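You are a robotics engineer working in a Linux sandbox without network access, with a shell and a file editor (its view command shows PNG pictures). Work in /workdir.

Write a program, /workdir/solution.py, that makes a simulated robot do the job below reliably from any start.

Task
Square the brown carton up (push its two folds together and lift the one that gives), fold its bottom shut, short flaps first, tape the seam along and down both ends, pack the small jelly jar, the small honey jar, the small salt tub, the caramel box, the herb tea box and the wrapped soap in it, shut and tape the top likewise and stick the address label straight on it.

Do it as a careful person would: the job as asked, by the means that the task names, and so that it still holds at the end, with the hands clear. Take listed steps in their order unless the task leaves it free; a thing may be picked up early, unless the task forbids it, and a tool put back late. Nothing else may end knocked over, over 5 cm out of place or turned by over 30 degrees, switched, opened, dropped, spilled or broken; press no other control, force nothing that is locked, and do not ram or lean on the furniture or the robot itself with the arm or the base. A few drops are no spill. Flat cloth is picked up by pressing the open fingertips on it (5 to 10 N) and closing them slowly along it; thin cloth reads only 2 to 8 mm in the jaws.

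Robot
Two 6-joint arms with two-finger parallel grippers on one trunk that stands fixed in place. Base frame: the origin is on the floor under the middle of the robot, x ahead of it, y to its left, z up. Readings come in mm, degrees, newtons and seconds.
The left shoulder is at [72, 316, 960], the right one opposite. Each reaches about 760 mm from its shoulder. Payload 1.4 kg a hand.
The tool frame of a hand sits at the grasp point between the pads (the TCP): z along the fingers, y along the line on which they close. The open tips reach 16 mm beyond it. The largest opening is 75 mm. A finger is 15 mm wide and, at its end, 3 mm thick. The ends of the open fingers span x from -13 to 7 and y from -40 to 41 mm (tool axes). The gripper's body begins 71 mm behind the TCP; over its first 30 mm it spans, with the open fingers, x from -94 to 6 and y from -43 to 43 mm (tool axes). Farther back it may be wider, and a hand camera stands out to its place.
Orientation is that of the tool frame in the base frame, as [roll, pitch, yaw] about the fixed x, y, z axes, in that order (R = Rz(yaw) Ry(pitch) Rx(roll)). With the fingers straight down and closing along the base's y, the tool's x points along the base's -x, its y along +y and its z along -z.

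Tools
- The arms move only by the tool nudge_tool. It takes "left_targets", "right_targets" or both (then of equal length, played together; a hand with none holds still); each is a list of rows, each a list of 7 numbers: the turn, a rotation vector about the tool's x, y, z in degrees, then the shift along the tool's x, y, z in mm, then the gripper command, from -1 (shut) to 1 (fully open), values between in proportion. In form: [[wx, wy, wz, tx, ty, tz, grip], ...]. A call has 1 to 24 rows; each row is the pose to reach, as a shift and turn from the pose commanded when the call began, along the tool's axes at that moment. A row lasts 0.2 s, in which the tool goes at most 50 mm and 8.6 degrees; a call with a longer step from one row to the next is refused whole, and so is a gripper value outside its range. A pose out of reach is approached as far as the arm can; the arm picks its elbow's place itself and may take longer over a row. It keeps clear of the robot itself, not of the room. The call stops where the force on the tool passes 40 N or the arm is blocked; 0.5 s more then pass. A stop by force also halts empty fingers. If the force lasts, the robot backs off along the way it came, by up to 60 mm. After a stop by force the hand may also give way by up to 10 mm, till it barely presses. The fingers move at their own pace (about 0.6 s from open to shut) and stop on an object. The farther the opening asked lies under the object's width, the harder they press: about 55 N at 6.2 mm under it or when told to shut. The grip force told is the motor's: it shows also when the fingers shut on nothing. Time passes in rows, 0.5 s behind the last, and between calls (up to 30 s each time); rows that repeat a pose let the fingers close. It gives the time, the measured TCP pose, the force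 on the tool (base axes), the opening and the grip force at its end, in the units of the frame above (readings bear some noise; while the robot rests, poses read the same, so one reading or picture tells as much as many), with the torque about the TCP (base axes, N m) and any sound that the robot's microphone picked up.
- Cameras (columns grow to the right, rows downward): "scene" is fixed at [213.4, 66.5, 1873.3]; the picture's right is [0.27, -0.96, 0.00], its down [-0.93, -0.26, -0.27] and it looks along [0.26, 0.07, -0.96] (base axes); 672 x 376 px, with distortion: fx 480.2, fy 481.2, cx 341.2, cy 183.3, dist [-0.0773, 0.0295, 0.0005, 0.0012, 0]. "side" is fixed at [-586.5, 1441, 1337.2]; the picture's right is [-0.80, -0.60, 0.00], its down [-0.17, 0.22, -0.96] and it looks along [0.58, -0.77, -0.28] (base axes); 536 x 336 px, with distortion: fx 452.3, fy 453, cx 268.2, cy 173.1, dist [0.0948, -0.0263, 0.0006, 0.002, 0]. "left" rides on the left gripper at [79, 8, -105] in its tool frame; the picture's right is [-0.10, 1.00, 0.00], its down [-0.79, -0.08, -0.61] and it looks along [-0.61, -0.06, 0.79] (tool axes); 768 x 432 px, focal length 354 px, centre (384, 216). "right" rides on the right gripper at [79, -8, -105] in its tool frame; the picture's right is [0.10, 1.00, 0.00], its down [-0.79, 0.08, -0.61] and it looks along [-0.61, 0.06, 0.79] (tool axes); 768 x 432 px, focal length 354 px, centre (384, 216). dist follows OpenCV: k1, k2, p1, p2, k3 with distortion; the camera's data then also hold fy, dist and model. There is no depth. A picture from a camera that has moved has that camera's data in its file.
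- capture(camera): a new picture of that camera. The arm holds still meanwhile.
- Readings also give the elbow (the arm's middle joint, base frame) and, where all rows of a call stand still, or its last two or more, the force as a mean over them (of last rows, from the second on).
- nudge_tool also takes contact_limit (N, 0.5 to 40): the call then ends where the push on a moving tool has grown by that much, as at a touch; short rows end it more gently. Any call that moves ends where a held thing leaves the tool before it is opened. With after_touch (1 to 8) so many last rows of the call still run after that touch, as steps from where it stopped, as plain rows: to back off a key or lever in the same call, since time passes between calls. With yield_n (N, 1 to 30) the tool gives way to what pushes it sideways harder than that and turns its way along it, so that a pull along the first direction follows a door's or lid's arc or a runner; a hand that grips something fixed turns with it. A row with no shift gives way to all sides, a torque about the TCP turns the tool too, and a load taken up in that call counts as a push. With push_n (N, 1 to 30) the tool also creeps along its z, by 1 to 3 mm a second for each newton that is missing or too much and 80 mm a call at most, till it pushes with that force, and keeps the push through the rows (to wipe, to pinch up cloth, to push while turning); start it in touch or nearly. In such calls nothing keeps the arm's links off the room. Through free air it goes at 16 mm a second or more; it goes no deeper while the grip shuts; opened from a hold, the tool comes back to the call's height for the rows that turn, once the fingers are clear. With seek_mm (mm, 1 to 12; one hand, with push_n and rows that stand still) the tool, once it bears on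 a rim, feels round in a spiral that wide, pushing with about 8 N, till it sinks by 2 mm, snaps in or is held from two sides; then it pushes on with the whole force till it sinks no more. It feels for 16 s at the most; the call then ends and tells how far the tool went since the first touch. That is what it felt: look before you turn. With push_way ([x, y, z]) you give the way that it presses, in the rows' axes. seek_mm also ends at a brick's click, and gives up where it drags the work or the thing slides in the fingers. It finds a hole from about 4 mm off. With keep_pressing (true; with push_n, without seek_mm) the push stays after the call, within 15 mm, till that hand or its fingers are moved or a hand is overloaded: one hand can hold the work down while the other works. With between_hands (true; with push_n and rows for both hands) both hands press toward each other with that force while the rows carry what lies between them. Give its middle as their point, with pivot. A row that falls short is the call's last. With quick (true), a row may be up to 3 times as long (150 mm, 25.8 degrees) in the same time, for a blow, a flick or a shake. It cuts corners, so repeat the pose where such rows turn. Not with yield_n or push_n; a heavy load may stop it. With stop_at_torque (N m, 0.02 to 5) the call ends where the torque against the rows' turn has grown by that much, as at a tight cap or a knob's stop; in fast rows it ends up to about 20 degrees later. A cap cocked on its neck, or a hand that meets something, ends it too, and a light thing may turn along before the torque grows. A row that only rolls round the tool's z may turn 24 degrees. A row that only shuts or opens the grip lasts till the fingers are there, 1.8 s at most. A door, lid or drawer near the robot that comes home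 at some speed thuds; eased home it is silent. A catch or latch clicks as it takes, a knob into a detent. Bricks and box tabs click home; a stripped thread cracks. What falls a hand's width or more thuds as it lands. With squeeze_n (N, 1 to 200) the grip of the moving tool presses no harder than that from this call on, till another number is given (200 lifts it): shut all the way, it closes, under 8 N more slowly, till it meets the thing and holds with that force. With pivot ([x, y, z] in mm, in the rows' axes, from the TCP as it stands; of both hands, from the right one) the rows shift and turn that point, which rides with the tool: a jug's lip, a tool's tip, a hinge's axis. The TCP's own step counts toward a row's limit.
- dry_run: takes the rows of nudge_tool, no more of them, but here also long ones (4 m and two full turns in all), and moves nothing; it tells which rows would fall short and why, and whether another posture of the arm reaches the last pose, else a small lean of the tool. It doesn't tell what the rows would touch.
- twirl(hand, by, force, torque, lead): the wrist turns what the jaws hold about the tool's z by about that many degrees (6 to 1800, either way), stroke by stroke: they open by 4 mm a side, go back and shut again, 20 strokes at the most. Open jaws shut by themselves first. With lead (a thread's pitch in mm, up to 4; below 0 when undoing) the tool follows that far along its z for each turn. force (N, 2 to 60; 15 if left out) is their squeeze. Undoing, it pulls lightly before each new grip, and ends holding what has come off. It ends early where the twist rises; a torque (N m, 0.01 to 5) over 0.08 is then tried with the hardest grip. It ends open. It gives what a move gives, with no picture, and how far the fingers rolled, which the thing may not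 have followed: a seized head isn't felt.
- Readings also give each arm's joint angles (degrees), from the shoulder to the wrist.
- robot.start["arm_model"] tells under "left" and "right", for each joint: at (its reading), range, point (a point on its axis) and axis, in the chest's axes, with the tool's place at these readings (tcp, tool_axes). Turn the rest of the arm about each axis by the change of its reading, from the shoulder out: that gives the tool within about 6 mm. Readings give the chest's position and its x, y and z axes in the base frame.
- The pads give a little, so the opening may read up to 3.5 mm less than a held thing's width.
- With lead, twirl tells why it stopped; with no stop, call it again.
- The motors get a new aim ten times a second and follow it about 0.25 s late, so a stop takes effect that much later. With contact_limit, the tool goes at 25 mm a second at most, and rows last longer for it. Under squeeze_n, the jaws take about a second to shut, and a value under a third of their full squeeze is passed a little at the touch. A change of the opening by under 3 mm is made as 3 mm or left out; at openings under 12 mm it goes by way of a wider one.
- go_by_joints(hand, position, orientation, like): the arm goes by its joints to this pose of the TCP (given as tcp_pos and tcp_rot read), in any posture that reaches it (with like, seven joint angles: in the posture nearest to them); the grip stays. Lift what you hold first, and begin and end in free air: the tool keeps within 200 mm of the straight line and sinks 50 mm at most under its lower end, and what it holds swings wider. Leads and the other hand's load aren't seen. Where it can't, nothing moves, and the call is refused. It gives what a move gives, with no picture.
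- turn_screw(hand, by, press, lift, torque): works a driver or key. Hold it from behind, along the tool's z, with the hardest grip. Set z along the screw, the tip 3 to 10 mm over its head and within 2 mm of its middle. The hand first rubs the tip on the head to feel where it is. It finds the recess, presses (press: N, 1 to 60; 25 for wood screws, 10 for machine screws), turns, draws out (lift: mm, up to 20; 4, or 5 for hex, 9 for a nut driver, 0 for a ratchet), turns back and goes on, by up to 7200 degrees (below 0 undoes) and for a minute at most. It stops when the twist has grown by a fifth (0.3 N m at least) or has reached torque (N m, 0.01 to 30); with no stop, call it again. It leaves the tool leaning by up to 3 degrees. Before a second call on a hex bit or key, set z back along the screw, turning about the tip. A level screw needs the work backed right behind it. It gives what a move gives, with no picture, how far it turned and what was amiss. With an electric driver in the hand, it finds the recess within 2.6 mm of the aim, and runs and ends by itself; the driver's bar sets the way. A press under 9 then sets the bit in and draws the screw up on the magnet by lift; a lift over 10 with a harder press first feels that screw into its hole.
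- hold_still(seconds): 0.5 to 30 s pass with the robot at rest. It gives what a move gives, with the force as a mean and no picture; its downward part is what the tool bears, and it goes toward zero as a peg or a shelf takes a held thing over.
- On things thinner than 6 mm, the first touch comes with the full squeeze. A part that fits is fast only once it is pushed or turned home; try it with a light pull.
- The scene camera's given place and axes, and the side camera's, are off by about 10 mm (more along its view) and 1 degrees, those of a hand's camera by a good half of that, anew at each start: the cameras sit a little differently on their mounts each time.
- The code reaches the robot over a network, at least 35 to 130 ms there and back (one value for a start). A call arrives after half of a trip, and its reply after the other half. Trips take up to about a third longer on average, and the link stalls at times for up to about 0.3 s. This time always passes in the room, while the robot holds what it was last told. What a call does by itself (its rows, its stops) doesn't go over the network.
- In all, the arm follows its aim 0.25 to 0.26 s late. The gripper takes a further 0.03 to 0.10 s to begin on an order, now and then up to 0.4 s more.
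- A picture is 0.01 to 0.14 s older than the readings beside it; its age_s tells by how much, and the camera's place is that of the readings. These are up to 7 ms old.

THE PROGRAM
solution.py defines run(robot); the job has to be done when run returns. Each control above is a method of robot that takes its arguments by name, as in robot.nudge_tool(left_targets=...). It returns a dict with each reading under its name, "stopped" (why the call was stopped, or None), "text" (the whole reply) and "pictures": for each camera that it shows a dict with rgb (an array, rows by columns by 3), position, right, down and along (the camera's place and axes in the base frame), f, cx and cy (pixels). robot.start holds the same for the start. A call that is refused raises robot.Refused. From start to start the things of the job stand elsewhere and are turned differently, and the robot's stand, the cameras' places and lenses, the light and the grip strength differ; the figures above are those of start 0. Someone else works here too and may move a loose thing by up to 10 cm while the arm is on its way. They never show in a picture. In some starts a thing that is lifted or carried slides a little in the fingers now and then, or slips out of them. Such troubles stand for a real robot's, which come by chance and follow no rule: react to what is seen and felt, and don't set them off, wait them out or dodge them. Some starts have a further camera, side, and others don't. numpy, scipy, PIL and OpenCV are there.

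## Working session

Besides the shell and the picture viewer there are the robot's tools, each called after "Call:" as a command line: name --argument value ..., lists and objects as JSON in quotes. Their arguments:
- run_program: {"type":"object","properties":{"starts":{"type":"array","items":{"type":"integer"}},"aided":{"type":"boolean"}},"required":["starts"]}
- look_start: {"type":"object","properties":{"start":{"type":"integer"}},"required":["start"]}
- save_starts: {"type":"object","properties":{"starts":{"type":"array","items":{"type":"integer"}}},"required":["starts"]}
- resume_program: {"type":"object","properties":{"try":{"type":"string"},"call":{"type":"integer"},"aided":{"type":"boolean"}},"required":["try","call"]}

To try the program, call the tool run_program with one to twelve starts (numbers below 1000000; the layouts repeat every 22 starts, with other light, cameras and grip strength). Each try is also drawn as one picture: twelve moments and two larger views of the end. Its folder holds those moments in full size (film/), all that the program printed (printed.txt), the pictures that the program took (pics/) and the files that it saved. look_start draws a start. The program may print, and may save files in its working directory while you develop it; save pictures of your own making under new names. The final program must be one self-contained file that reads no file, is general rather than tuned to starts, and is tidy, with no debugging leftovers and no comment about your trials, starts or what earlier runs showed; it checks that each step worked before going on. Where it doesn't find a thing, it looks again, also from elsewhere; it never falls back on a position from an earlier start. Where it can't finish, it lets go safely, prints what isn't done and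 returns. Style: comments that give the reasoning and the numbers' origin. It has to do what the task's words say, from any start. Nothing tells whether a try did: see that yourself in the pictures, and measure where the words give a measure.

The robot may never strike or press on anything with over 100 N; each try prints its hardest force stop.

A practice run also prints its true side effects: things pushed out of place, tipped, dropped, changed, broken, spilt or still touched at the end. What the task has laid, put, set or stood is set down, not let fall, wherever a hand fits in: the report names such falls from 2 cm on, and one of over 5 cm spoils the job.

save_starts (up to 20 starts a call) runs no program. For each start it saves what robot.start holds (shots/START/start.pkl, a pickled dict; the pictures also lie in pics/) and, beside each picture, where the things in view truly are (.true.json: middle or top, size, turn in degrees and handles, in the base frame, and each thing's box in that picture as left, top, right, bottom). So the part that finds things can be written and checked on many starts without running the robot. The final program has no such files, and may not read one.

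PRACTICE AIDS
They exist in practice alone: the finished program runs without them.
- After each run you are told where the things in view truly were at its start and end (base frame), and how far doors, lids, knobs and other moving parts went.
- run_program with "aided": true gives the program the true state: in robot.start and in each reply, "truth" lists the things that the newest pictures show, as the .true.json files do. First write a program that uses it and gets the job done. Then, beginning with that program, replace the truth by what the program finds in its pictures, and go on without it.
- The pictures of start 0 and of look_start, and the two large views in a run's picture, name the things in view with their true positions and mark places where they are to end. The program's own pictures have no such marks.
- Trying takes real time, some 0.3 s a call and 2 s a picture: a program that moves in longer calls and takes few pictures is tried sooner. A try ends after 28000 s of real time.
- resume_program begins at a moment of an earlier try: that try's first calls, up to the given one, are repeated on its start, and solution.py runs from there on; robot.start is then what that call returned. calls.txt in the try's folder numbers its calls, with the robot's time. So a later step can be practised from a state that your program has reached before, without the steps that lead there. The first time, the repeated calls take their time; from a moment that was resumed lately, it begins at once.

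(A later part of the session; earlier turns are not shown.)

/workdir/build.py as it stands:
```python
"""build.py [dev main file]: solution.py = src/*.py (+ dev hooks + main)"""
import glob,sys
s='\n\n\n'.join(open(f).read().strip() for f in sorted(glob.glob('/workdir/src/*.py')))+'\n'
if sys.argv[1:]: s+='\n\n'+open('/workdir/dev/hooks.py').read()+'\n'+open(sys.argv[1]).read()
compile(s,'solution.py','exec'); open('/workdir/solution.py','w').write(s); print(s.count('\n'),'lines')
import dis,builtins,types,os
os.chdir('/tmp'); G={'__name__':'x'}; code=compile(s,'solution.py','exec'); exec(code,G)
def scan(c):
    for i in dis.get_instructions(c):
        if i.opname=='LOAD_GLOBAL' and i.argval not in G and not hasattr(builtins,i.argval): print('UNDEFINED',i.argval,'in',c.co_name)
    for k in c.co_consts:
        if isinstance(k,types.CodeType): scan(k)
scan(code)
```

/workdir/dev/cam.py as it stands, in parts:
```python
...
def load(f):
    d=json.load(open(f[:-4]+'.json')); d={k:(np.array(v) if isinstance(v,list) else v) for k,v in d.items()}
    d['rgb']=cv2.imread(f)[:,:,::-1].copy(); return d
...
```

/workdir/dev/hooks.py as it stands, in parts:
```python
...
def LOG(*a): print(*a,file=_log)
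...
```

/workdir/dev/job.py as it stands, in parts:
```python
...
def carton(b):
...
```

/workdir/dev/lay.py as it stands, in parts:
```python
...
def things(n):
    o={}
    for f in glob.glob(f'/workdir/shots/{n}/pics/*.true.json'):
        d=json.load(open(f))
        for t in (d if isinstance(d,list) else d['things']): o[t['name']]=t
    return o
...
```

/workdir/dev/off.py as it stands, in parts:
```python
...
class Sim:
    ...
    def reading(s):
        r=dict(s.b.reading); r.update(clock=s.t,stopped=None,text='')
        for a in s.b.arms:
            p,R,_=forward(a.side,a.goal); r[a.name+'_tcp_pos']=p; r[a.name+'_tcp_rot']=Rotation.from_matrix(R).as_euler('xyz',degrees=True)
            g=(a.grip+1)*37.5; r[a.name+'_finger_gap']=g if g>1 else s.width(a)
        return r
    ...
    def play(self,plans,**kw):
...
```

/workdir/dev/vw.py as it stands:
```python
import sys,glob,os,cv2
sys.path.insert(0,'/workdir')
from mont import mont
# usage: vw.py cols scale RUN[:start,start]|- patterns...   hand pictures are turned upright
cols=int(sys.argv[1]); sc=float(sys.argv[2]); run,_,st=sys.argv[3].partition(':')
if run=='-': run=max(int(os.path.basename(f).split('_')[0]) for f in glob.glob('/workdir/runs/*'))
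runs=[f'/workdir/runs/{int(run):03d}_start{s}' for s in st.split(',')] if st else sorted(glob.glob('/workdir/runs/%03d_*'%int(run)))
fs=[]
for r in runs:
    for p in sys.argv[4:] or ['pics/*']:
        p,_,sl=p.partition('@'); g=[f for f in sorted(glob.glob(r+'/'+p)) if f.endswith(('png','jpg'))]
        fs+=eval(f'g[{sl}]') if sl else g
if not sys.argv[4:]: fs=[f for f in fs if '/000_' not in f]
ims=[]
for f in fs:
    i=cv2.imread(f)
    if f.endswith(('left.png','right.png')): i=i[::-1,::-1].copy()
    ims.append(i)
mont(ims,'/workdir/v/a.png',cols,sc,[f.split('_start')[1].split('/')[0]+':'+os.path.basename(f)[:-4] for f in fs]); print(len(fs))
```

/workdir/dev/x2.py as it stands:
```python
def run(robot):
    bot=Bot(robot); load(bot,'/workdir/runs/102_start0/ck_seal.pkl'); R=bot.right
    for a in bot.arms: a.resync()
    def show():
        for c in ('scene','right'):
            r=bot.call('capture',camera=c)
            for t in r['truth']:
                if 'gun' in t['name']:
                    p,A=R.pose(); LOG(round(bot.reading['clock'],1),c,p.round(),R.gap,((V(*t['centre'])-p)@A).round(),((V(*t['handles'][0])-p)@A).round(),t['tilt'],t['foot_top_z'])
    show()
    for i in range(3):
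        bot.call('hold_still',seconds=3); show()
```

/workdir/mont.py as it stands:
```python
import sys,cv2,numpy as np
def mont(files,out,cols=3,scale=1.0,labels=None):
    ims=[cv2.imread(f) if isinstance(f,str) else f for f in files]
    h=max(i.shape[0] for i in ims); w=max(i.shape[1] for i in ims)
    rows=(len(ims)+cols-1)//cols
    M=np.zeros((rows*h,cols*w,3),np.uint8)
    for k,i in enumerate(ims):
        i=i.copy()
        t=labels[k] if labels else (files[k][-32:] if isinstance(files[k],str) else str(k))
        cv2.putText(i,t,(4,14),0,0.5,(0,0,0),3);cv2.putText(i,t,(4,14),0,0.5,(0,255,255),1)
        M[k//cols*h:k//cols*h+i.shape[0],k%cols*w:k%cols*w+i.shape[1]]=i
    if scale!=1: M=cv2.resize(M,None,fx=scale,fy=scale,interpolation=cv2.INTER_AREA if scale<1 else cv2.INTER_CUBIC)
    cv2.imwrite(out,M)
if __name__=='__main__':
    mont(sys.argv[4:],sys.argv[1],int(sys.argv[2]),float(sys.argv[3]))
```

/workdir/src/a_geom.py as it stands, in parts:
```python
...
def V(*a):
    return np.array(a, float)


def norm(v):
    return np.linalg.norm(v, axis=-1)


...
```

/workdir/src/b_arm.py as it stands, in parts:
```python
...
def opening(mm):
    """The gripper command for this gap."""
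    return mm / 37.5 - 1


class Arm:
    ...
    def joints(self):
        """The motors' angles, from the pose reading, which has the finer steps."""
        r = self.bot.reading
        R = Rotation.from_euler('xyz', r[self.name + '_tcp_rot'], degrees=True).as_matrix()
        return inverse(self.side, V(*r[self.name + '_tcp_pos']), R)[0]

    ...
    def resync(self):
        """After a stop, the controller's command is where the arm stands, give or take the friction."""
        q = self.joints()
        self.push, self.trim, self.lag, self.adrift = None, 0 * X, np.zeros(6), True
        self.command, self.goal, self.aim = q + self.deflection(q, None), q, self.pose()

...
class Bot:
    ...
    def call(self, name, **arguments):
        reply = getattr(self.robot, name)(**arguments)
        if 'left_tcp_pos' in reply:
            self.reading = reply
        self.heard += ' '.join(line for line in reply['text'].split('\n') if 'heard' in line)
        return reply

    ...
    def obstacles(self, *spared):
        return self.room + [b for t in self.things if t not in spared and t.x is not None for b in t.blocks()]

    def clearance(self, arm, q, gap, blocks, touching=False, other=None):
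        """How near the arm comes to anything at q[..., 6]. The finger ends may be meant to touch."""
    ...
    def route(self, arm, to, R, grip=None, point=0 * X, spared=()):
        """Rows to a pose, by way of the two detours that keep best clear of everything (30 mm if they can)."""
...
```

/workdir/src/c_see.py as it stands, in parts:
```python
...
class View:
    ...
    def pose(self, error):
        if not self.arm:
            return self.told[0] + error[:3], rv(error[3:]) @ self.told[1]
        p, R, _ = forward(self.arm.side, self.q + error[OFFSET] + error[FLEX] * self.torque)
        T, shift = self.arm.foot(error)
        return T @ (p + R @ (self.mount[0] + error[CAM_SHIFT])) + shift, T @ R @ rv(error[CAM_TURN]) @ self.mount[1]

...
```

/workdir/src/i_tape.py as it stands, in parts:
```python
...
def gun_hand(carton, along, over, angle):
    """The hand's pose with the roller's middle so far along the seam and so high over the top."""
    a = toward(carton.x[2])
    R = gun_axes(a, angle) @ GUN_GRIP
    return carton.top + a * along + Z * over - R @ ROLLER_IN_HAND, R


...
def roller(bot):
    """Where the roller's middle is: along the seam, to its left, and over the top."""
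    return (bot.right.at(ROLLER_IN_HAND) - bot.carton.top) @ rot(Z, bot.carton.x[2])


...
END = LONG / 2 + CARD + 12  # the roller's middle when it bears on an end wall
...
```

View /workdir/v/a.png

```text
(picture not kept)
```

```bash
cd /workdir; sed -i "s/round(r\['clock'\],1)/round(bot.reading['clock'],1)/" dev/x2.py; python3 build.py dev/x2.py
```

```text
2984 lines
```

Call:
resume_program --try "102_start0" --call 359 --aided true

```text
start 0: the program ran to its end; ended at 504 s after 11 calls; force stops 0; side effects: parcel back bottom is still touched; parcel front bottom is still touched; parcel gun is still touched; picture: runs/105_start0/film.png
truly, at the start (base frame, mm): brown carton middle [485.0, 175.0, 722.0], turned -90.0 degrees; small jelly jar middle [340.0, 425.0, 751.0], turned -107.0 degrees; brown carton inside top [440.0, 175.0, 798.0], turned -90.0 degrees; small honey jar middle [504.0, 555.0, 751.0], turned -140.0 degrees; small salt tub middle [410.0, 564.0, 750.0], turned 30.0 degrees; caramel box middle [331.0, -255.0, 750.0], turned 83.0 degrees; herb tea box middle [400.0, -237.0, 752.0], turned -87.0 degrees; wrapped soap middle [400.0, -404.0, 737.0], turned -46.0 degrees; address label middle [555.0, 435.0, 795.0], turned -90.0 degrees; brown carton back bottom flap middle [396.0, 25.0, 731.0], turned to 0.0 degrees (shut 90.0, open 0.0); brown carton back wall middle [485.0, 25.0, 731.0], turned to 178.0 degrees (shut 90.0, open 0.0); brown carton front bottom flap middle [396.0, 175.0, 722.0], turned to 0.0 degrees (shut 90.0, open 0.0); brown carton left bottom flap middle [400.0, 210.0, 728.0], turned to 0.0 degrees (shut 90.0, open 0.0); brown carton back top flap middle [574.0, 25.0, 731.0],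 turned to 0.0 degrees (shut 90.0, open 0.0); brown carton left wall middle [485.0, 210.0, 728.0], turned to 2.0 degrees (shut 90.0, open 0.0); brown carton front top flap middle [574.0, 175.0, 722.0], turned to 0.0 degrees (shut 90.0, open 0.0)
truly, at the end (base frame, mm): brown carton middle [442.0, -112.0, 846.0], turned -31.0 degrees; small jelly jar middle [340.0, 425.0, 751.0], turned -107.0 degrees; brown carton inside top [482.0, -47.0, 891.0], turned -31.0 degrees; small honey jar middle [504.0, 555.0, 751.0], turned -140.0 degrees; small salt tub middle [410.0, 564.0, 750.0], turned 30.0 degrees; caramel box middle [358.0, -470.0, 750.0], turned 83.0 degrees; herb tea box middle [469.0, -469.0, 752.0], turned -86.0 degrees; wrapped soap middle [400.0, -404.0, 737.0], turned -46.0 degrees; address label middle [555.0, 435.0, 795.0], turned -90.0 degrees; brown carton left bottom flap middle [420.0, -11.0, 893.0], turned to 90.0 degrees (shut 90.0, open 0.0); brown carton left wall middle [389.0, 10.0, 846.0], turned to 87.6 degrees (shut 90.0, open 0.0); red tape gun middle [569.0, -252.0, 990.0], turned 126.0 degrees; brown carton front bottom flap middle [462.0, -80.0, 897.0], turned to 90.3 degrees (shut 90.0, open 0.0); brown carton back bottom flap middle [507.0, -17.0, 897.0], turned to 90.3 degrees (shut 90.0, open 0.0); brown carton back wall middle [527.0, 16.0, 846.0], turned to 92.4 degrees (shut 90.0, open 0.0); brown carton left top flap middle [389.0, 10.0, 761.0], turned to 1.2 degrees (shut 90.0, open 0.0)
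truly, parts that move: brown carton back bottom flap turns from 90 (shut) to 0 (open) degrees: 0 at the start, 0 to 90.3 on the way, 90.3 at the end; brown carton back wall turns from 90 (shut) to 0 (open) degrees: 178 at the start, 92.4 to 178 on the way, 92.4 at the end; brown carton front bottom flap turns from 90 (shut) to 0 (open) degrees: 0 at the start, 0 to 90.3 on the way, 90.3 at the end; brown carton left bottom flap turns from 90 (shut) to 0 (open) degrees: 0 at the start, 0 to 90 on the way, 90 at the end; brown carton back top flap turns from 90 (shut) to 0 (open) degrees: 0 at the start, 0 to 0 on the way, 0 at the end; brown carton left wall turns from 90 (shut) to 0 (open) degrees: 2 at the start, 2 to 87.7 on the way, 87.6 at the end; brown carton front top flap turns from 90 (shut) to 0 (open) degrees: 0 at the start, 0 to 0 on the way, 0 at the end; brown carton left top flap turns from 90 (shut) to 0 (open) degrees: 1.2 at the start, 1.2 to 1.2 on the way, 1.2 at the end
```

```bash
cd /workdir; cat runs/105_start0/log.txt | cut -c1-200; python3 dev/vw.py 2 0.8 105 'pics/*@-8:-6' 'pics/*@-2:'
```

```text
492.2 scene [ 603. -275. 1029.] 21.8 [ 51. -21.  15.] [-35.  -2. -18.] 59 [851.0, 1127.0]
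492.2 right [ 603. -275. 1029.] 21.8 [ 51. -21.  15.] [-35.  -2. -18.] 59 [851.0, 1127.0]
496.0 scene [ 603. -275. 1029.] 21.8 [ 51. -20.  15.] [-36.  -2. -18.] 59 [851.0, 1128.0]
496.0 right [ 603. -275. 1029.] 21.8 [ 51. -20.  15.] [-36.  -2. -18.] 59 [851.0, 1128.0]
499.8 scene [ 603. -275. 1030.] 21.8 [ 51. -20.  16.] [-36.  -2. -18.] 60 [852.0, 1128.0]
499.8 right [ 603. -275. 1030.] 21.8 [ 51. -20.  16.] [-36.  -2. -18.] 60 [852.0, 1128.0]
503.6 scene [ 603. -275. 1030.] 21.8 [ 51. -20.  16.] [-36.  -2. -18.] 60 [852.0, 1129.0]
503.6 right [ 603. -275. 1030.] 21.8 [ 51. -20.  16.] [-36.  -2. -18.] 60 [852.0, 1129.0]
4
```

View /workdir/v/a.png

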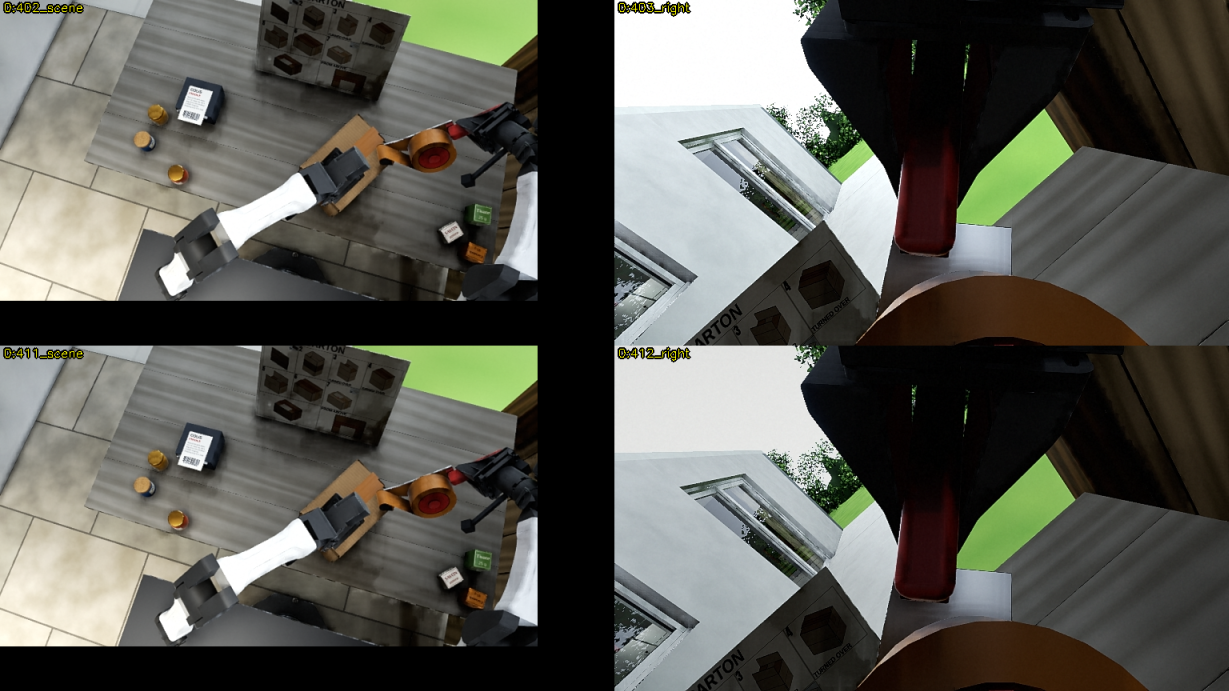

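```bash
cd /workdir; cat > dev/x2.py <<'E'
def run(robot):
    bot=Bot(robot); load(bot,'/workdir/runs/102_start0/ck_seal.pkl'); R=bot.right; now=bot.reading
    P=[L for L in pickle.load(open('/workdir/runs/102_start0/pics.pkl','rb')) if L['n']==355][0]
    for t,(_,name,_,x) in zip([t for t in bot.things if t is not bot.gun],P['things']): t.x=x
    bot.things.remove(bot.gun); bot.carton.x=V(485,-56,-31,87,90,90,90,90)
    R.load,R.held=P['arms']['right']['load'],P['arms']['right']['held']; R.grip=-1
    bot.left.grip=opening(44); bot.left.resync()
    bot.reading=P['r']; R.resync(); rows=bot.route(R,*gun_hand(bot.carton, END + 20, 25, 65))
    bot.reading=now; R.resync(); k=int(np.argmin([norm(r[0]-R.goal) for r in rows])); LOG(len(rows),k,(rows[k][0]-R.goal).round(1))
    def show():
        r=bot.call('capture',camera='scene')
        for t in r['truth']:
            if 'gun' in t['name']:
                p,A=R.pose(); LOG(round(bot.reading['clock'],1),p.round(),R.gap,((V(*t['centre'])-p)@A).round(),((V(*t['handles'][0])-p)@A).round(),t['tilt'],t['foot_top_z'],roller(bot).round(),bot.clearance(R,R.joints(),22,bot.obstacles()).round())
    for i in range(k+1,len(rows),3):
        bot.play({R:rows[i:i+3]}); show()
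E
python3 build.py dev/x2.py
```

```text
2988 lines
```

Call:
resume_program --try "102_start0" --call 359 --aided true

```text
start 0: the program ran to its end; ended at 501 s after 10 calls; force stops 0; side effects: parcel back bottom is still touched; parcel front bottom is still touched; parcel gun is still touched; picture: runs/106_start0/film.png
truly, at the start (base frame, mm): brown carton middle [485.0, 175.0, 722.0], turned -90.0 degrees; small jelly jar middle [340.0, 425.0, 751.0], turned -107.0 degrees; brown carton inside top [440.0, 175.0, 798.0], turned -90.0 degrees; small honey jar middle [504.0, 555.0, 751.0], turned -140.0 degrees; small salt tub middle [410.0, 564.0, 750.0], turned 30.0 degrees; caramel box middle [331.0, -255.0, 750.0], turned 83.0 degrees; herb tea box middle [400.0, -237.0, 752.0], turned -87.0 degrees; wrapped soap middle [400.0, -404.0, 737.0], turned -46.0 degrees; address label middle [555.0, 435.0, 795.0], turned -90.0 degrees; brown carton back bottom flap middle [396.0, 25.0, 731.0], turned to 0.0 degrees (shut 90.0, open 0.0); brown carton back wall middle [485.0, 25.0, 731.0], turned to 178.0 degrees (shut 90.0, open 0.0); brown carton front bottom flap middle [396.0, 175.0, 722.0], turned to 0.0 degrees (shut 90.0, open 0.0); brown carton left bottom flap middle [400.0, 210.0, 728.0], turned to 0.0 degrees (shut 90.0, open 0.0); brown carton back top flap middle [574.0, 25.0, 731.0], turned to 0.0 degrees (shut 90.0, open 0.0); brown carton left wall middle [485.0, 210.0, 728.0], turned to 2.0 degrees (shut 90.0, open 0.0); brown carton front top flap middle [574.0, 175.0, 722.0], turned to 0.0 degrees (shut 90.0, open 0.0)
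truly, at the end (base frame, mm): brown carton middle [442.0, -112.0, 846.0], turned -31.0 degrees; small jelly jar middle [340.0, 425.0, 751.0], turned -107.0 degrees; brown carton inside top [482.0, -47.0, 891.0], turned -31.0 degrees; small honey jar middle [504.0, 555.0, 751.0], turned -140.0 degrees; small salt tub middle [410.0, 564.0, 750.0], turned 30.0 degrees; caramel box middle [358.0, -470.0, 750.0], turned 83.0 degrees; herb tea box middle [469.0, -469.0, 752.0], turned -86.0 degrees; wrapped soap middle [400.0, -404.0, 737.0], turned -46.0 degrees; address label middle [555.0, 435.0, 795.0], turned -90.0 degrees; brown carton left bottom flap middle [420.0, -11.0, 893.0], turned to 90.0 degrees (shut 90.0, open 0.0); brown carton left wall middle [389.0, 10.0, 846.0], turned to 87.6 degrees (shut 90.0, open 0.0); red tape gun middle [597.0, -114.0, 1075.0], turned -26.0 degrees; brown carton front bottom flap middle [462.0, -80.0, 897.0], turned to 90.3 degrees (shut 90.0, open 0.0); brown carton back bottom flap middle [507.0, -17.0, 897.0], turned to 90.3 degrees (shut 90.0, open 0.0); brown carton back wall middle [527.0, 16.0, 846.0], turned to 92.4 degrees (shut 90.0, open 0.0); brown carton left top flap middle [389.0, 10.0, 761.0], turned to 1.2 degrees (shut 90.0, open 0.0)
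truly, parts that move: brown carton back bottom flap turns from 90 (shut) to 0 (open) degrees: 0 at the start, 0 to 90.3 on the way, 90.3 at the end; brown carton back wall turns from 90 (shut) to 0 (open) degrees: 178 at the start, 92.4 to 178 on the way, 92.4 at the end; brown carton front bottom flap turns from 90 (shut) to 0 (open) degrees: 0 at the start, 0 to 90.3 on the way, 90.3 at the end; brown carton left bottom flap turns from 90 (shut) to 0 (open) degrees: 0 at the start, 0 to 90 on the way, 90 at the end; brown carton back top flap turns from 90 (shut) to 0 (open) degrees: 0 at the start, 0 to 0 on the way, 0 at the end; brown carton left wall turns from 90 (shut) to 0 (open) degrees: 2 at the start, 2 to 87.7 on the way, 87.6 at the end; brown carton front top flap turns from 90 (shut) to 0 (open) degrees: 0 at the start, 0 to 0 on the way, 0 at the end; brown carton left top flap turns from 90 (shut) to 0 (open) degrees: 1.2 at the start, 1.2 to 1.2 on the way, 1.2 at the end
```

```bash
cd /workdir; cat runs/106_start0/log.txt | cut -c1-200; python3 dev/vw.py 3 0.7 106 'pics/*'
```

```text
28 12 [-0.4 -0.8  0.2 -0.3 -0.7  0.1]
#1 t494 run<<module> | r [ 618 -248 1073] e[  -2  -53 -133] f[-0.1  0.1 -0.5] g22
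494.2 [ 605. -256. 1079.] 21.8 [ 49. -18.  14.] [-37.   1. -19.] 76 [865.0, 1194.0] [ 70. -69.  49.] 33.0
#3 t496 run<<module> | r [ 616 -227 1120] e[ -3 -33 -89] f[ 0.8  0.3 -0.6] g22
496.2 [ 604. -236. 1124.] 21.8 [ 50. -20.  16.] [-37.  -1. -19.] 87 [904.0, 1235.0] [114. -80.  50.] 42.0
#5 t498 run<<module> | r [ 616 -204 1175] e[ -2 -12 -36] f[ 1.   0.4 -0.9] g22
498.1 [ 605. -216. 1177.] 21.8 [ 50. -21.  15.] [-37.  -2. -19.] 95 [965.0, 1293.0] [183. -68.  85.] 107.0
#7 t500 run<<module> | r [ 603 -156 1200] e[ 24 -69  90] f[ 1.2 -0.4 -1. ] g22
499.8 [ 594. -169. 1200.] 21.8 [ 51. -20.  16.] [-36.  -1. -18.] 97 [995.0, 1329.0] [207. -29. 117.] 121.0
#9 t501 run<<module> | r [ 571  -81 1109] e[-8  6  2] f[ 0.1 -1.1 -0.2] g22
501.1 [ 562.  -94. 1112.] 21.8 [ 47. -21.  17.] [-39.  -2. -18.] 92 [909.0, 1241.0] [137.   4.  27.] 32.0
5
```

View /workdir/v/a.png

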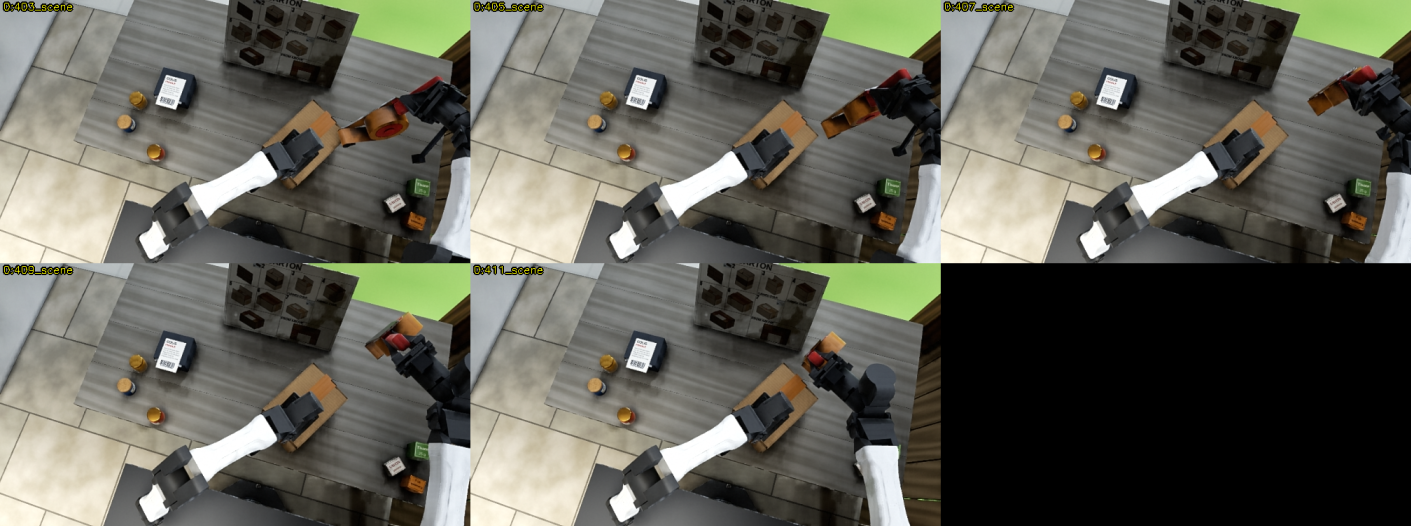

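```bash
cd /workdir; wc -l src/*.py; cat src/b_arm.py
```

```text
   213 src/a_geom.py
   333 src/b_arm.py
   301 src/c_see.py
   324 src/d_things.py
   158 src/e_survey.py
   128 src/f_carry.py
   331 src/g_open.py
   317 src/h_fold.py
   348 src/i_tape.py
    75 src/j_turn.py
   130 src/k_pack.py
   101 src/l_label.py
    57 src/z_run.py
  2816 total
# =====================================================================================
# Driving the arms. The joints are springs around their command, so a push is made by
# commanding the deflection that it needs, and is felt as the deflection that is left.
# =====================================================================================
STIFFNESS = V(80, 80, 80, 10, 10, 10)  # N m per radian
STICTION = V(.25, .6, .55, .42, .42, .42)  # degrees that a joint stops short of its command
PLAY = V(.1, .07, .03, .05, .06, .06)  # degrees that a link trails its motor

# An arm's error against its readings: joint offsets, flex (degrees per N m), the shift and
# the tilt of its foot, the shift and the turn of its camera. Usual values and their spread:
OFFSET, FLEX, FOOT, TILT, CAM_SHIFT, CAM_TURN = (slice(0, 6), slice(6, 12), slice(12, 15), slice(15, 17),
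                                                 slice(17, 20), slice(20, 23))
USUAL_ERROR = np.r_[0, -.5, .5, 0, 0, 0, [.08] * 3, [.65] * 3, 0, 0, 1, 0, -.8, [0] * 6]
ERROR_SPREAD = np.r_[.8, 1, 1, 2.3, 2, 2, [.04] * 3, [.3] * 3, 3, 3, 2, .3, .3, [5] * 3, [.5] * 3]


def opening(mm):
    """The gripper command for this gap."""
    return mm / 37.5 - 1


class Arm:
    def __init__(self, bot, name):
        self.bot, self.name, self.side = bot, name, -1 if name == 'left' else 1
        self.usual, self.spread = USUAL_ERROR.copy(), ERROR_SPREAD.copy()
        self.error = self.usual.copy()
        # The readings are true to some mm with the hand upright over the middle of its work.
        self.home_q = inverse(self.side, V(450, -200 * self.side, 780), tool())[0]
        self.home_torque = own_weight(self.side, self.home_q)
        self.load = None  # the weight in hand (N) and its middle in tool axes
        self.held = None  # balls that cover the thing in hand
        self.grip, self.push, self.lag = 1.0, None, np.zeros(6)
        self.recalibrate()
        self.resync()

    @property
    def gap(self):
        return self.bot.reading[self.name + '_finger_gap']

    @property
    def pushing(self):
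        return 0 * X if self.push is None else self.push[0]

    def joints(self):
        """The motors' angles, from the pose reading, which has the finer steps."""
        r = self.bot.reading
        R = Rotation.from_euler('xyz', r[self.name + '_tcp_rot'], degrees=True).as_matrix()
        return inverse(self.side, V(*r[self.name + '_tcp_pos']), R)[0]

    def foot(self, error):
        """The tilt and the shift that take the ideal arm to the real one."""
        T = rv(np.r_[error[TILT], 0])
        bent = self.home_q + error[OFFSET] + error[FLEX] * self.home_torque
        return T, forward(self.side, self.home_q)[0] + error[FOOT] - T @ forward(self.side, bent)[0]

    def recalibrate(self):
        self.tilt, self.shift = self.foot(self.error)
        self.bias = self.error[OFFSET] + self.error[FLEX] * self.home_torque

    def resync(self):
        """After a stop, the controller's command is where the arm stands, give or take the friction."""
        q = self.joints()
        self.push, self.trim, self.lag, self.adrift = None, 0 * X, np.zeros(6), True
        self.command, self.goal, self.aim = q + self.deflection(q, None), q, self.pose()

    def burden(self, q, push):
        """Joint torques from the load in hand and from the push (force, point) being made."""
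        torque = np.zeros(6)
        if self.load:
            torque -= lever(self.side, q, self.load[1]) @ Z * self.load[0]
        if push is not None:
            torque -= lever(self.side, q, push[1]) @ push[0]
        return torque

    def deflection(self, q, push):
        return -np.degrees(self.burden(q, push) / STIFFNESS)

    def torque(self, q, push=None):
        return own_weight(self.side, q) + self.burden(q, push)

    def real(self, q, push=None):
        """The true pose at these motor angles."""
        p, R, _ = forward(self.side, q + self.error[OFFSET] + self.error[FLEX] * self.torque(q, push))
        return self.tilt @ p + self.shift, self.tilt @ R

    def pose(self):
        return self.real(self.joints() - PLAY * self.lag / STICTION, self.push)

    def at(self, point):
        p, R = self.pose()
        return p + R @ point

    def reach(self, p, R):
        """Motor angles for true poses, without the change of flex, and their margin to the limits."""
        q, margin = inverse(self.side, (p - self.shift) @ self.tilt, self.tilt.T @ R)
        q = q - self.bias
        return q, np.minimum(margin, np.minimum(q - Q_LO, Q_HI - q).min(-1))

    def motors(self, p, R, push=None):
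        q, margin = self.reach(p, R)
        return q - self.error[FLEX] * (self.torque(q, push) - self.home_torque), margin

    def reaching(self, R, *places, point=0 * X):
        """These tool axes, leant outward as little as gives the joints 6 degrees to spare at all the places."""
        axis = np.cross(places[0] - base(self.side), Z)
        return max((rot(axis, lean) @ R for lean in range(0, 50, 3)),
                   key=lambda A: min(6, *(self.reach(p - A @ point, A)[1] for p in places)))

    def balls(self, q=None, gap=None):
        q = self.goal if q is None else q
        middles, radii = arm_balls(self.side, q + self.bias, (self.grip + 1) * 37.5 if gap is None else gap, self.held)
        return middles @ self.tilt.T + self.shift, radii

    def detours(self, q):
        """q itself, and postures near it with the hand drawn up, back or out."""
        p, R, _ = forward(self.side, q)
        out = unit((p - base(self.side)) * LEVEL)
        aside = np.cross(out, Z) * self.side
        found = [q]
        for d in (Z * 50, Z * 100, Z * 170, -R[:, 2] * 50, -R[:, 2] * 100, Z * 90 - out * 70, Z * 150 - out * 120,
                  Z * 110 + aside * 110):
            x = q
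            for _ in range(4):  # damped least squares, in which a degree counts as 1.2 mm
                axes, origins, p1, R1 = joint_axes(self.side, x)
                M = np.c_[np.radians(np.cross(axes, p1 - origins)), axes * 1.2]
                x = x + np.linalg.solve(M @ M.T + 0.5 * np.eye(6), M @ np.r_[p + d - p1, rotvec(R @ R1.T) * 1.2])
                x = np.clip(x, np.maximum(Q_LO + 6, V(-180, -180, 40, -180, -180, -180)), Q_HI - 6)
            found.append(x)
        return np.array(found)

    def felt(self, point=TIP):
        """The force that the hand exerts at this point of the tool."""
        q = self.joints()
        torque = np.radians(self.command - q - self.deflection(q, None)) * STIFFNESS
        trust = 1 / (np.radians(STICTION) * STIFFNESS)
        return np.linalg.lstsq(lever(self.side, q, point) * trust[:, None], torque * trust, rcond=None)[0]

    def steer(self, way, point=TIP, most=15, rows=1, rolling=False, slack=0):
        """Rows to a waypoint as a stiff arm would go: the push is put right by what it has lacked so far.

        When rolling, that is done only across the waypoint's own push. Friction leaves errors of some mm,
        which are not worth a hard push where the arm is stiff: hence the slack, in mm per N.
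        """
        to, R, grip, force = way
        force = self.pushing - self.trim if force is None else force
        across = np.eye(3) - rolling * np.outer(force, force) / (force @ force + 1e-6)
        M = lever(self.side, self.joints(), point)
        give = 1000 * M.T @ (M / STIFFNESS[:, None]) + slack * np.eye(3)
        error = across @ (self.aim[0] + self.aim[1] @ point - self.at(point))
        push = force + across @ (self.trim + np.linalg.solve(give, error))
        push = push * min(1, most / (norm(push) + 1e-6))
        return [(*row[:4], push - force) for row in self.plan([(to, R, grip, push)], point, rows=rows)]

    def plan(self, ways, point=0 * X, step=44, turn=7.8, rows=None, by_joints=False):
        """Rows along waypoints (where `point` of the tool goes, tool axes, grip, push there).

        What a waypoint leaves out, or gives as None, stays as it was.
        """
        (p0, R0), grip, push, out = self.aim, self.grip, self.push, []
        for way in ways:
            to, R, new_grip, force = (*way, None, None, None)[:4]
            R = R0 if R is None else R
            start = p0 + R0 @ point
            to = start if to is None else to
            p, spin = to - R @ point, rotvec(R0.T @ R)
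            grip = grip if new_grip is None else new_grip
            before = 0 * X if push is None else push[0]
            push = push if force is None else (force, point if point.any() else TIP)
            (qa, _), (qb, margin) = self.motors(p0, R0), self.motors(p, R)
            if margin < -8:
                raise Failed(f'the {self.name} hand cannot reach {to.round()}')
            count = rows or max(1, int(np.ceil(max(norm(to - start) / step, norm(p - p0) / step, norm(spin) / turn,
                                                   abs(qb - qa).max() / turn * by_joints))))
            for t in np.arange(1, count + 1) / count:
                now = None if push is None else (before + (push[0] - before) * t, push[1])
                Rt = R0 @ rv(spin * t)
                q = qa + (qb - qa) * t if by_joints else self.motors(start + (to - start) * t - Rt @ point, Rt, now)[0]
                out.append((q, grip, now, (p, R), 0 * X))
            p0, R0 = p, R
        return out


class Bot:
    def __init__(self, robot):
        self.robot, self.reading = robot, robot.start
        self.left, self.right = self.arms = Arm(self, 'left'), Arm(self, 'right')
        self.scene_error, self.greys = np.zeros(6), {}
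        self.heard = ''
        # The plate that carries both shoulders; the controller refuses to come near it.
        self.room = [block((42, 0, 872), (130, 430, 30))]
        self.things, self.gun_home, self.shut = [], None, False

    def other(self, arm):
        return self.right if arm is self.left else self.left

    def call(self, name, **arguments):
        reply = getattr(self.robot, name)(**arguments)
        if 'left_tcp_pos' in reply:
            self.reading = reply
        self.heard += ' '.join(line for line in reply['text'].split('\n') if 'heard' in line)
        return reply

    def look(self, arm=None):
        """A new picture from this hand, or from the scene camera."""
        name = arm.name if arm else 'scene'
        return View(self.call('capture', camera=name)['pictures'][name], self, arm)

    def play(self, plans, **options):
        """Plays the arms' rows together. Tells whether they ran to their end."""
        count = max(map(len, plans.values()))
        commands = {}
        for arm, plan in plans.items():
            commands[arm] = []
            for q, grip, push, aim, trim in plan + plan[-1:] * (count - len(plan)):
                arm.lag = np.clip(arm.lag + q - arm.goal, -STICTION, STICTION)
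                command = np.clip(q + arm.deflection(q, push) + arm.lag * (1 + PLAY / STICTION), Q_LO + 1.5, Q_HI - 1.5)
                command[2] = max(command[2], FORE_BEND + 16)
                commands[arm].append((command, grip))
                arm.goal, arm.grip, arm.push, arm.aim, arm.trim = q, grip, push, aim, trim
        rows, last = {arm: [] for arm in plans}, {arm: arm.command for arm in plans}
        for i in range(count):
            parts = 1  # a row may go 50 mm and 8.6 degrees
            for arm in plans:
                p, R, _ = forward(arm.side, np.array([last[arm], commands[arm][i][0]]))
                parts = max(parts, int(np.ceil(max(norm(p[1] - p[0]) / 46, norm(rotvec(R[0].T @ R[1])) / 8))))
            for arm in plans:
                q, grip = commands[arm][i]
                rows[arm] += [(last[arm] + (q - last[arm]) * j / parts, grip) for j in range(1, parts + 1)]
                last[arm] = q
        return all(self.send({arm: part[i:i + 24] for arm, part in rows.items()}, options)
                   for i in range(0, len(rows[arm]), 24))

    def send(self, rows, options):
        """One call of rows (joint command, grip). Where it ends early, the arms take up from where they are."""
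        targets, paths = {}, {}
        for arm, part in rows.items():
            paths[arm] = np.array([arm.command] + [q for q, _ in part])
            p, R, _ = forward(arm.side, paths[arm])
            targets[arm.name + '_targets'] = np.c_[rotvec(R[0].T @ R[1:]), (p[1:] - p[0]) @ R[0], [g for _, g in part]].tolist()
            arm.command = paths[arm][-1]
        reply = self.call('nudge_tool', **targets, **options)
        short = {arm: re.search(r'row (\d+).*?short by ([\d.]+) mm', str(text)) for arm in rows
                 for key, text in reply.items() if key.startswith(arm.name) and 'out of reach' in key}
        if not reply['stopped'] and not short:
            return True
        last = [int(match[1]) for match in short.values() if match and not reply['stopped']]
        for arm, path in paths.items():
            arm.resync()
            if last:  # the row that fell short was the last one, and its command stays
                before, after = path[min(last) - 1:min(last) + 1]
                step = norm(forward(arm.side, after)[0] - forward(arm.side, before)[0])
                arm.command = after + (before - after) * min(1, float(short[arm][2]) / (step + 0.1) if short.get(arm) else 0)
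        return False

    def anchor(self, arm):
        """Rows are relative, and a stop leaves their origin in doubt. A move by joints is absolute and settles it."""
        p, R, _ = forward(arm.side, arm.command)
        try:
            self.call('go_by_joints', hand=arm.name, position=p.tolist(), like=list(self.reading[arm.name + '_joint angles']),
                      orientation=Rotation.from_matrix(R).as_euler('xyz', degrees=True).tolist())
            arm.adrift = False
        except self.robot.Refused:
            pass

    def move(self, arm, to=None, R=None, grip=None, force=None, **how):
        return self.play({arm: arm.plan([(to, R, grip, force)], **how)})

    def move_both(self, left, right, **how):
        """Both hands go to their waypoints in step."""
        ways = dict(zip(self.arms, (left, right)))
        how.setdefault('rows', max(len(arm.plan([way], **how)) for arm, way in ways.items()))
        return self.play({arm: arm.plan([way], **how) for arm, way in ways.items()})

    def creep(self, arm, ways, point=TIP, answer=None, **how):
        """Steers through waypoints, one call each. answer(push) gives the other arm's rows."""
        for way in ways:
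            rows = arm.steer(way, point, **how)
            self.play({arm: rows, self.other(arm): answer(rows[-1][2][0])} if answer else {arm: rows})

    def obstacles(self, *spared):
        return self.room + [b for t in self.things if t not in spared and t.x is not None for b in t.blocks()]

    def clearance(self, arm, q, gap, blocks, touching=False, other=None):
        """How near the arm comes to anything at q[..., 6]. The finger ends may be meant to touch."""
        middles, radii = arm.balls(q, gap)
        d = middles[..., 2] - TABLE
        for box in blocks:
            d = np.minimum(d, block_distance(middles, box))
        if touching:
            d[..., FINGER_ENDS] = 99
        for middle, radius in zip(*(other or self.other(arm).balls())):
            d = np.minimum(d, norm(middles - middle) - radius - 10)
        return (d - radii).min(-1)

    def rate(self, arm, tcps, Rs, gap, blocks, room=20, touching=True, other=None, weight=1):
        """Merit of hand poses [choice, step]: their clearance up to `room` mm and their margin up to 15 degrees."""
        q, margin = arm.reach(tcps, np.broadcast_to(Rs, tcps.shape + (3,)))
        merit = np.minimum(margin.min(-1), 15) - 100 * (margin.min(-1) < 2)
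        within = merit > -50
        merit[within] += weight * np.minimum(self.clearance(arm, q[within], gap, blocks, touching, other).min(-1), room)
        return merit

    def route(self, arm, to, R, grip=None, point=0 * X, spared=()):
        """Rows to a pose, by way of the two detours that keep best clear of everything (30 mm if they can)."""
        grip = arm.grip if grip is None else grip
        gap, blocks = (max(grip, arm.grip) + 1) * 37.5, self.obstacles(*spared)
        goal, margin = arm.reach(to - R @ point, R)
        if margin < -5:
            raise Failed(f'the {arm.name} hand cannot reach {to.round()}')

        def cost(qa, qb, count):
            q = qa[..., None, :] + (qb - qa)[..., None, :] * np.linspace(0, 1, count)[:, None]
            p, Rs, _ = forward(arm.side, q)
            turn = np.arccos(np.clip(((Rs[..., 1:, :, :] * Rs[..., :-1, :, :]).sum((-1, -2)) - 1) / 2, -1, 1))
            rows = np.maximum(norm(np.diff(p, axis=-2)) / 44, np.degrees(turn) / 7.8).sum(-1)
            near = np.maximum(0, 30 - self.clearance(arm, q, gap, blocks))
            return rows * (1 + (near ** 2 / 60 + 3 * np.maximum(0, near - 24)).mean(-1)) + 0.3 * (rows > 0.01)

        outs, ins = arm.detours(arm.reach(*arm.aim)[0]), arm.detours(goal)
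        total = cost(outs[0], outs, 5)[:, None] + cost(outs[:, None], ins[None], 12) + cost(ins, goal, 5)
        i, j = np.unravel_index(total.argmin(), total.shape)
        ways = [arm.real(q) for q in [outs[i]] * bool(i) + [ins[j]] * bool(j)] + [(to - R @ point, R)]
        return arm.plan([(*way, grip, 0 * X) for way in ways], by_joints=True)

    def go(self, arm, to, R, grip=None, **how):
        """Goes to a pose in free air."""
        for _ in range(3):
            rows = self.route(arm, to, R, grip, **how)
            if self.play({arm: rows}) or norm(arm.aim[0] - rows[-1][3][0]) < 12:
                if arm.adrift:
                    self.anchor(arm)
                return
        raise Failed(f'the {arm.name} arm was stopped on its way')
```

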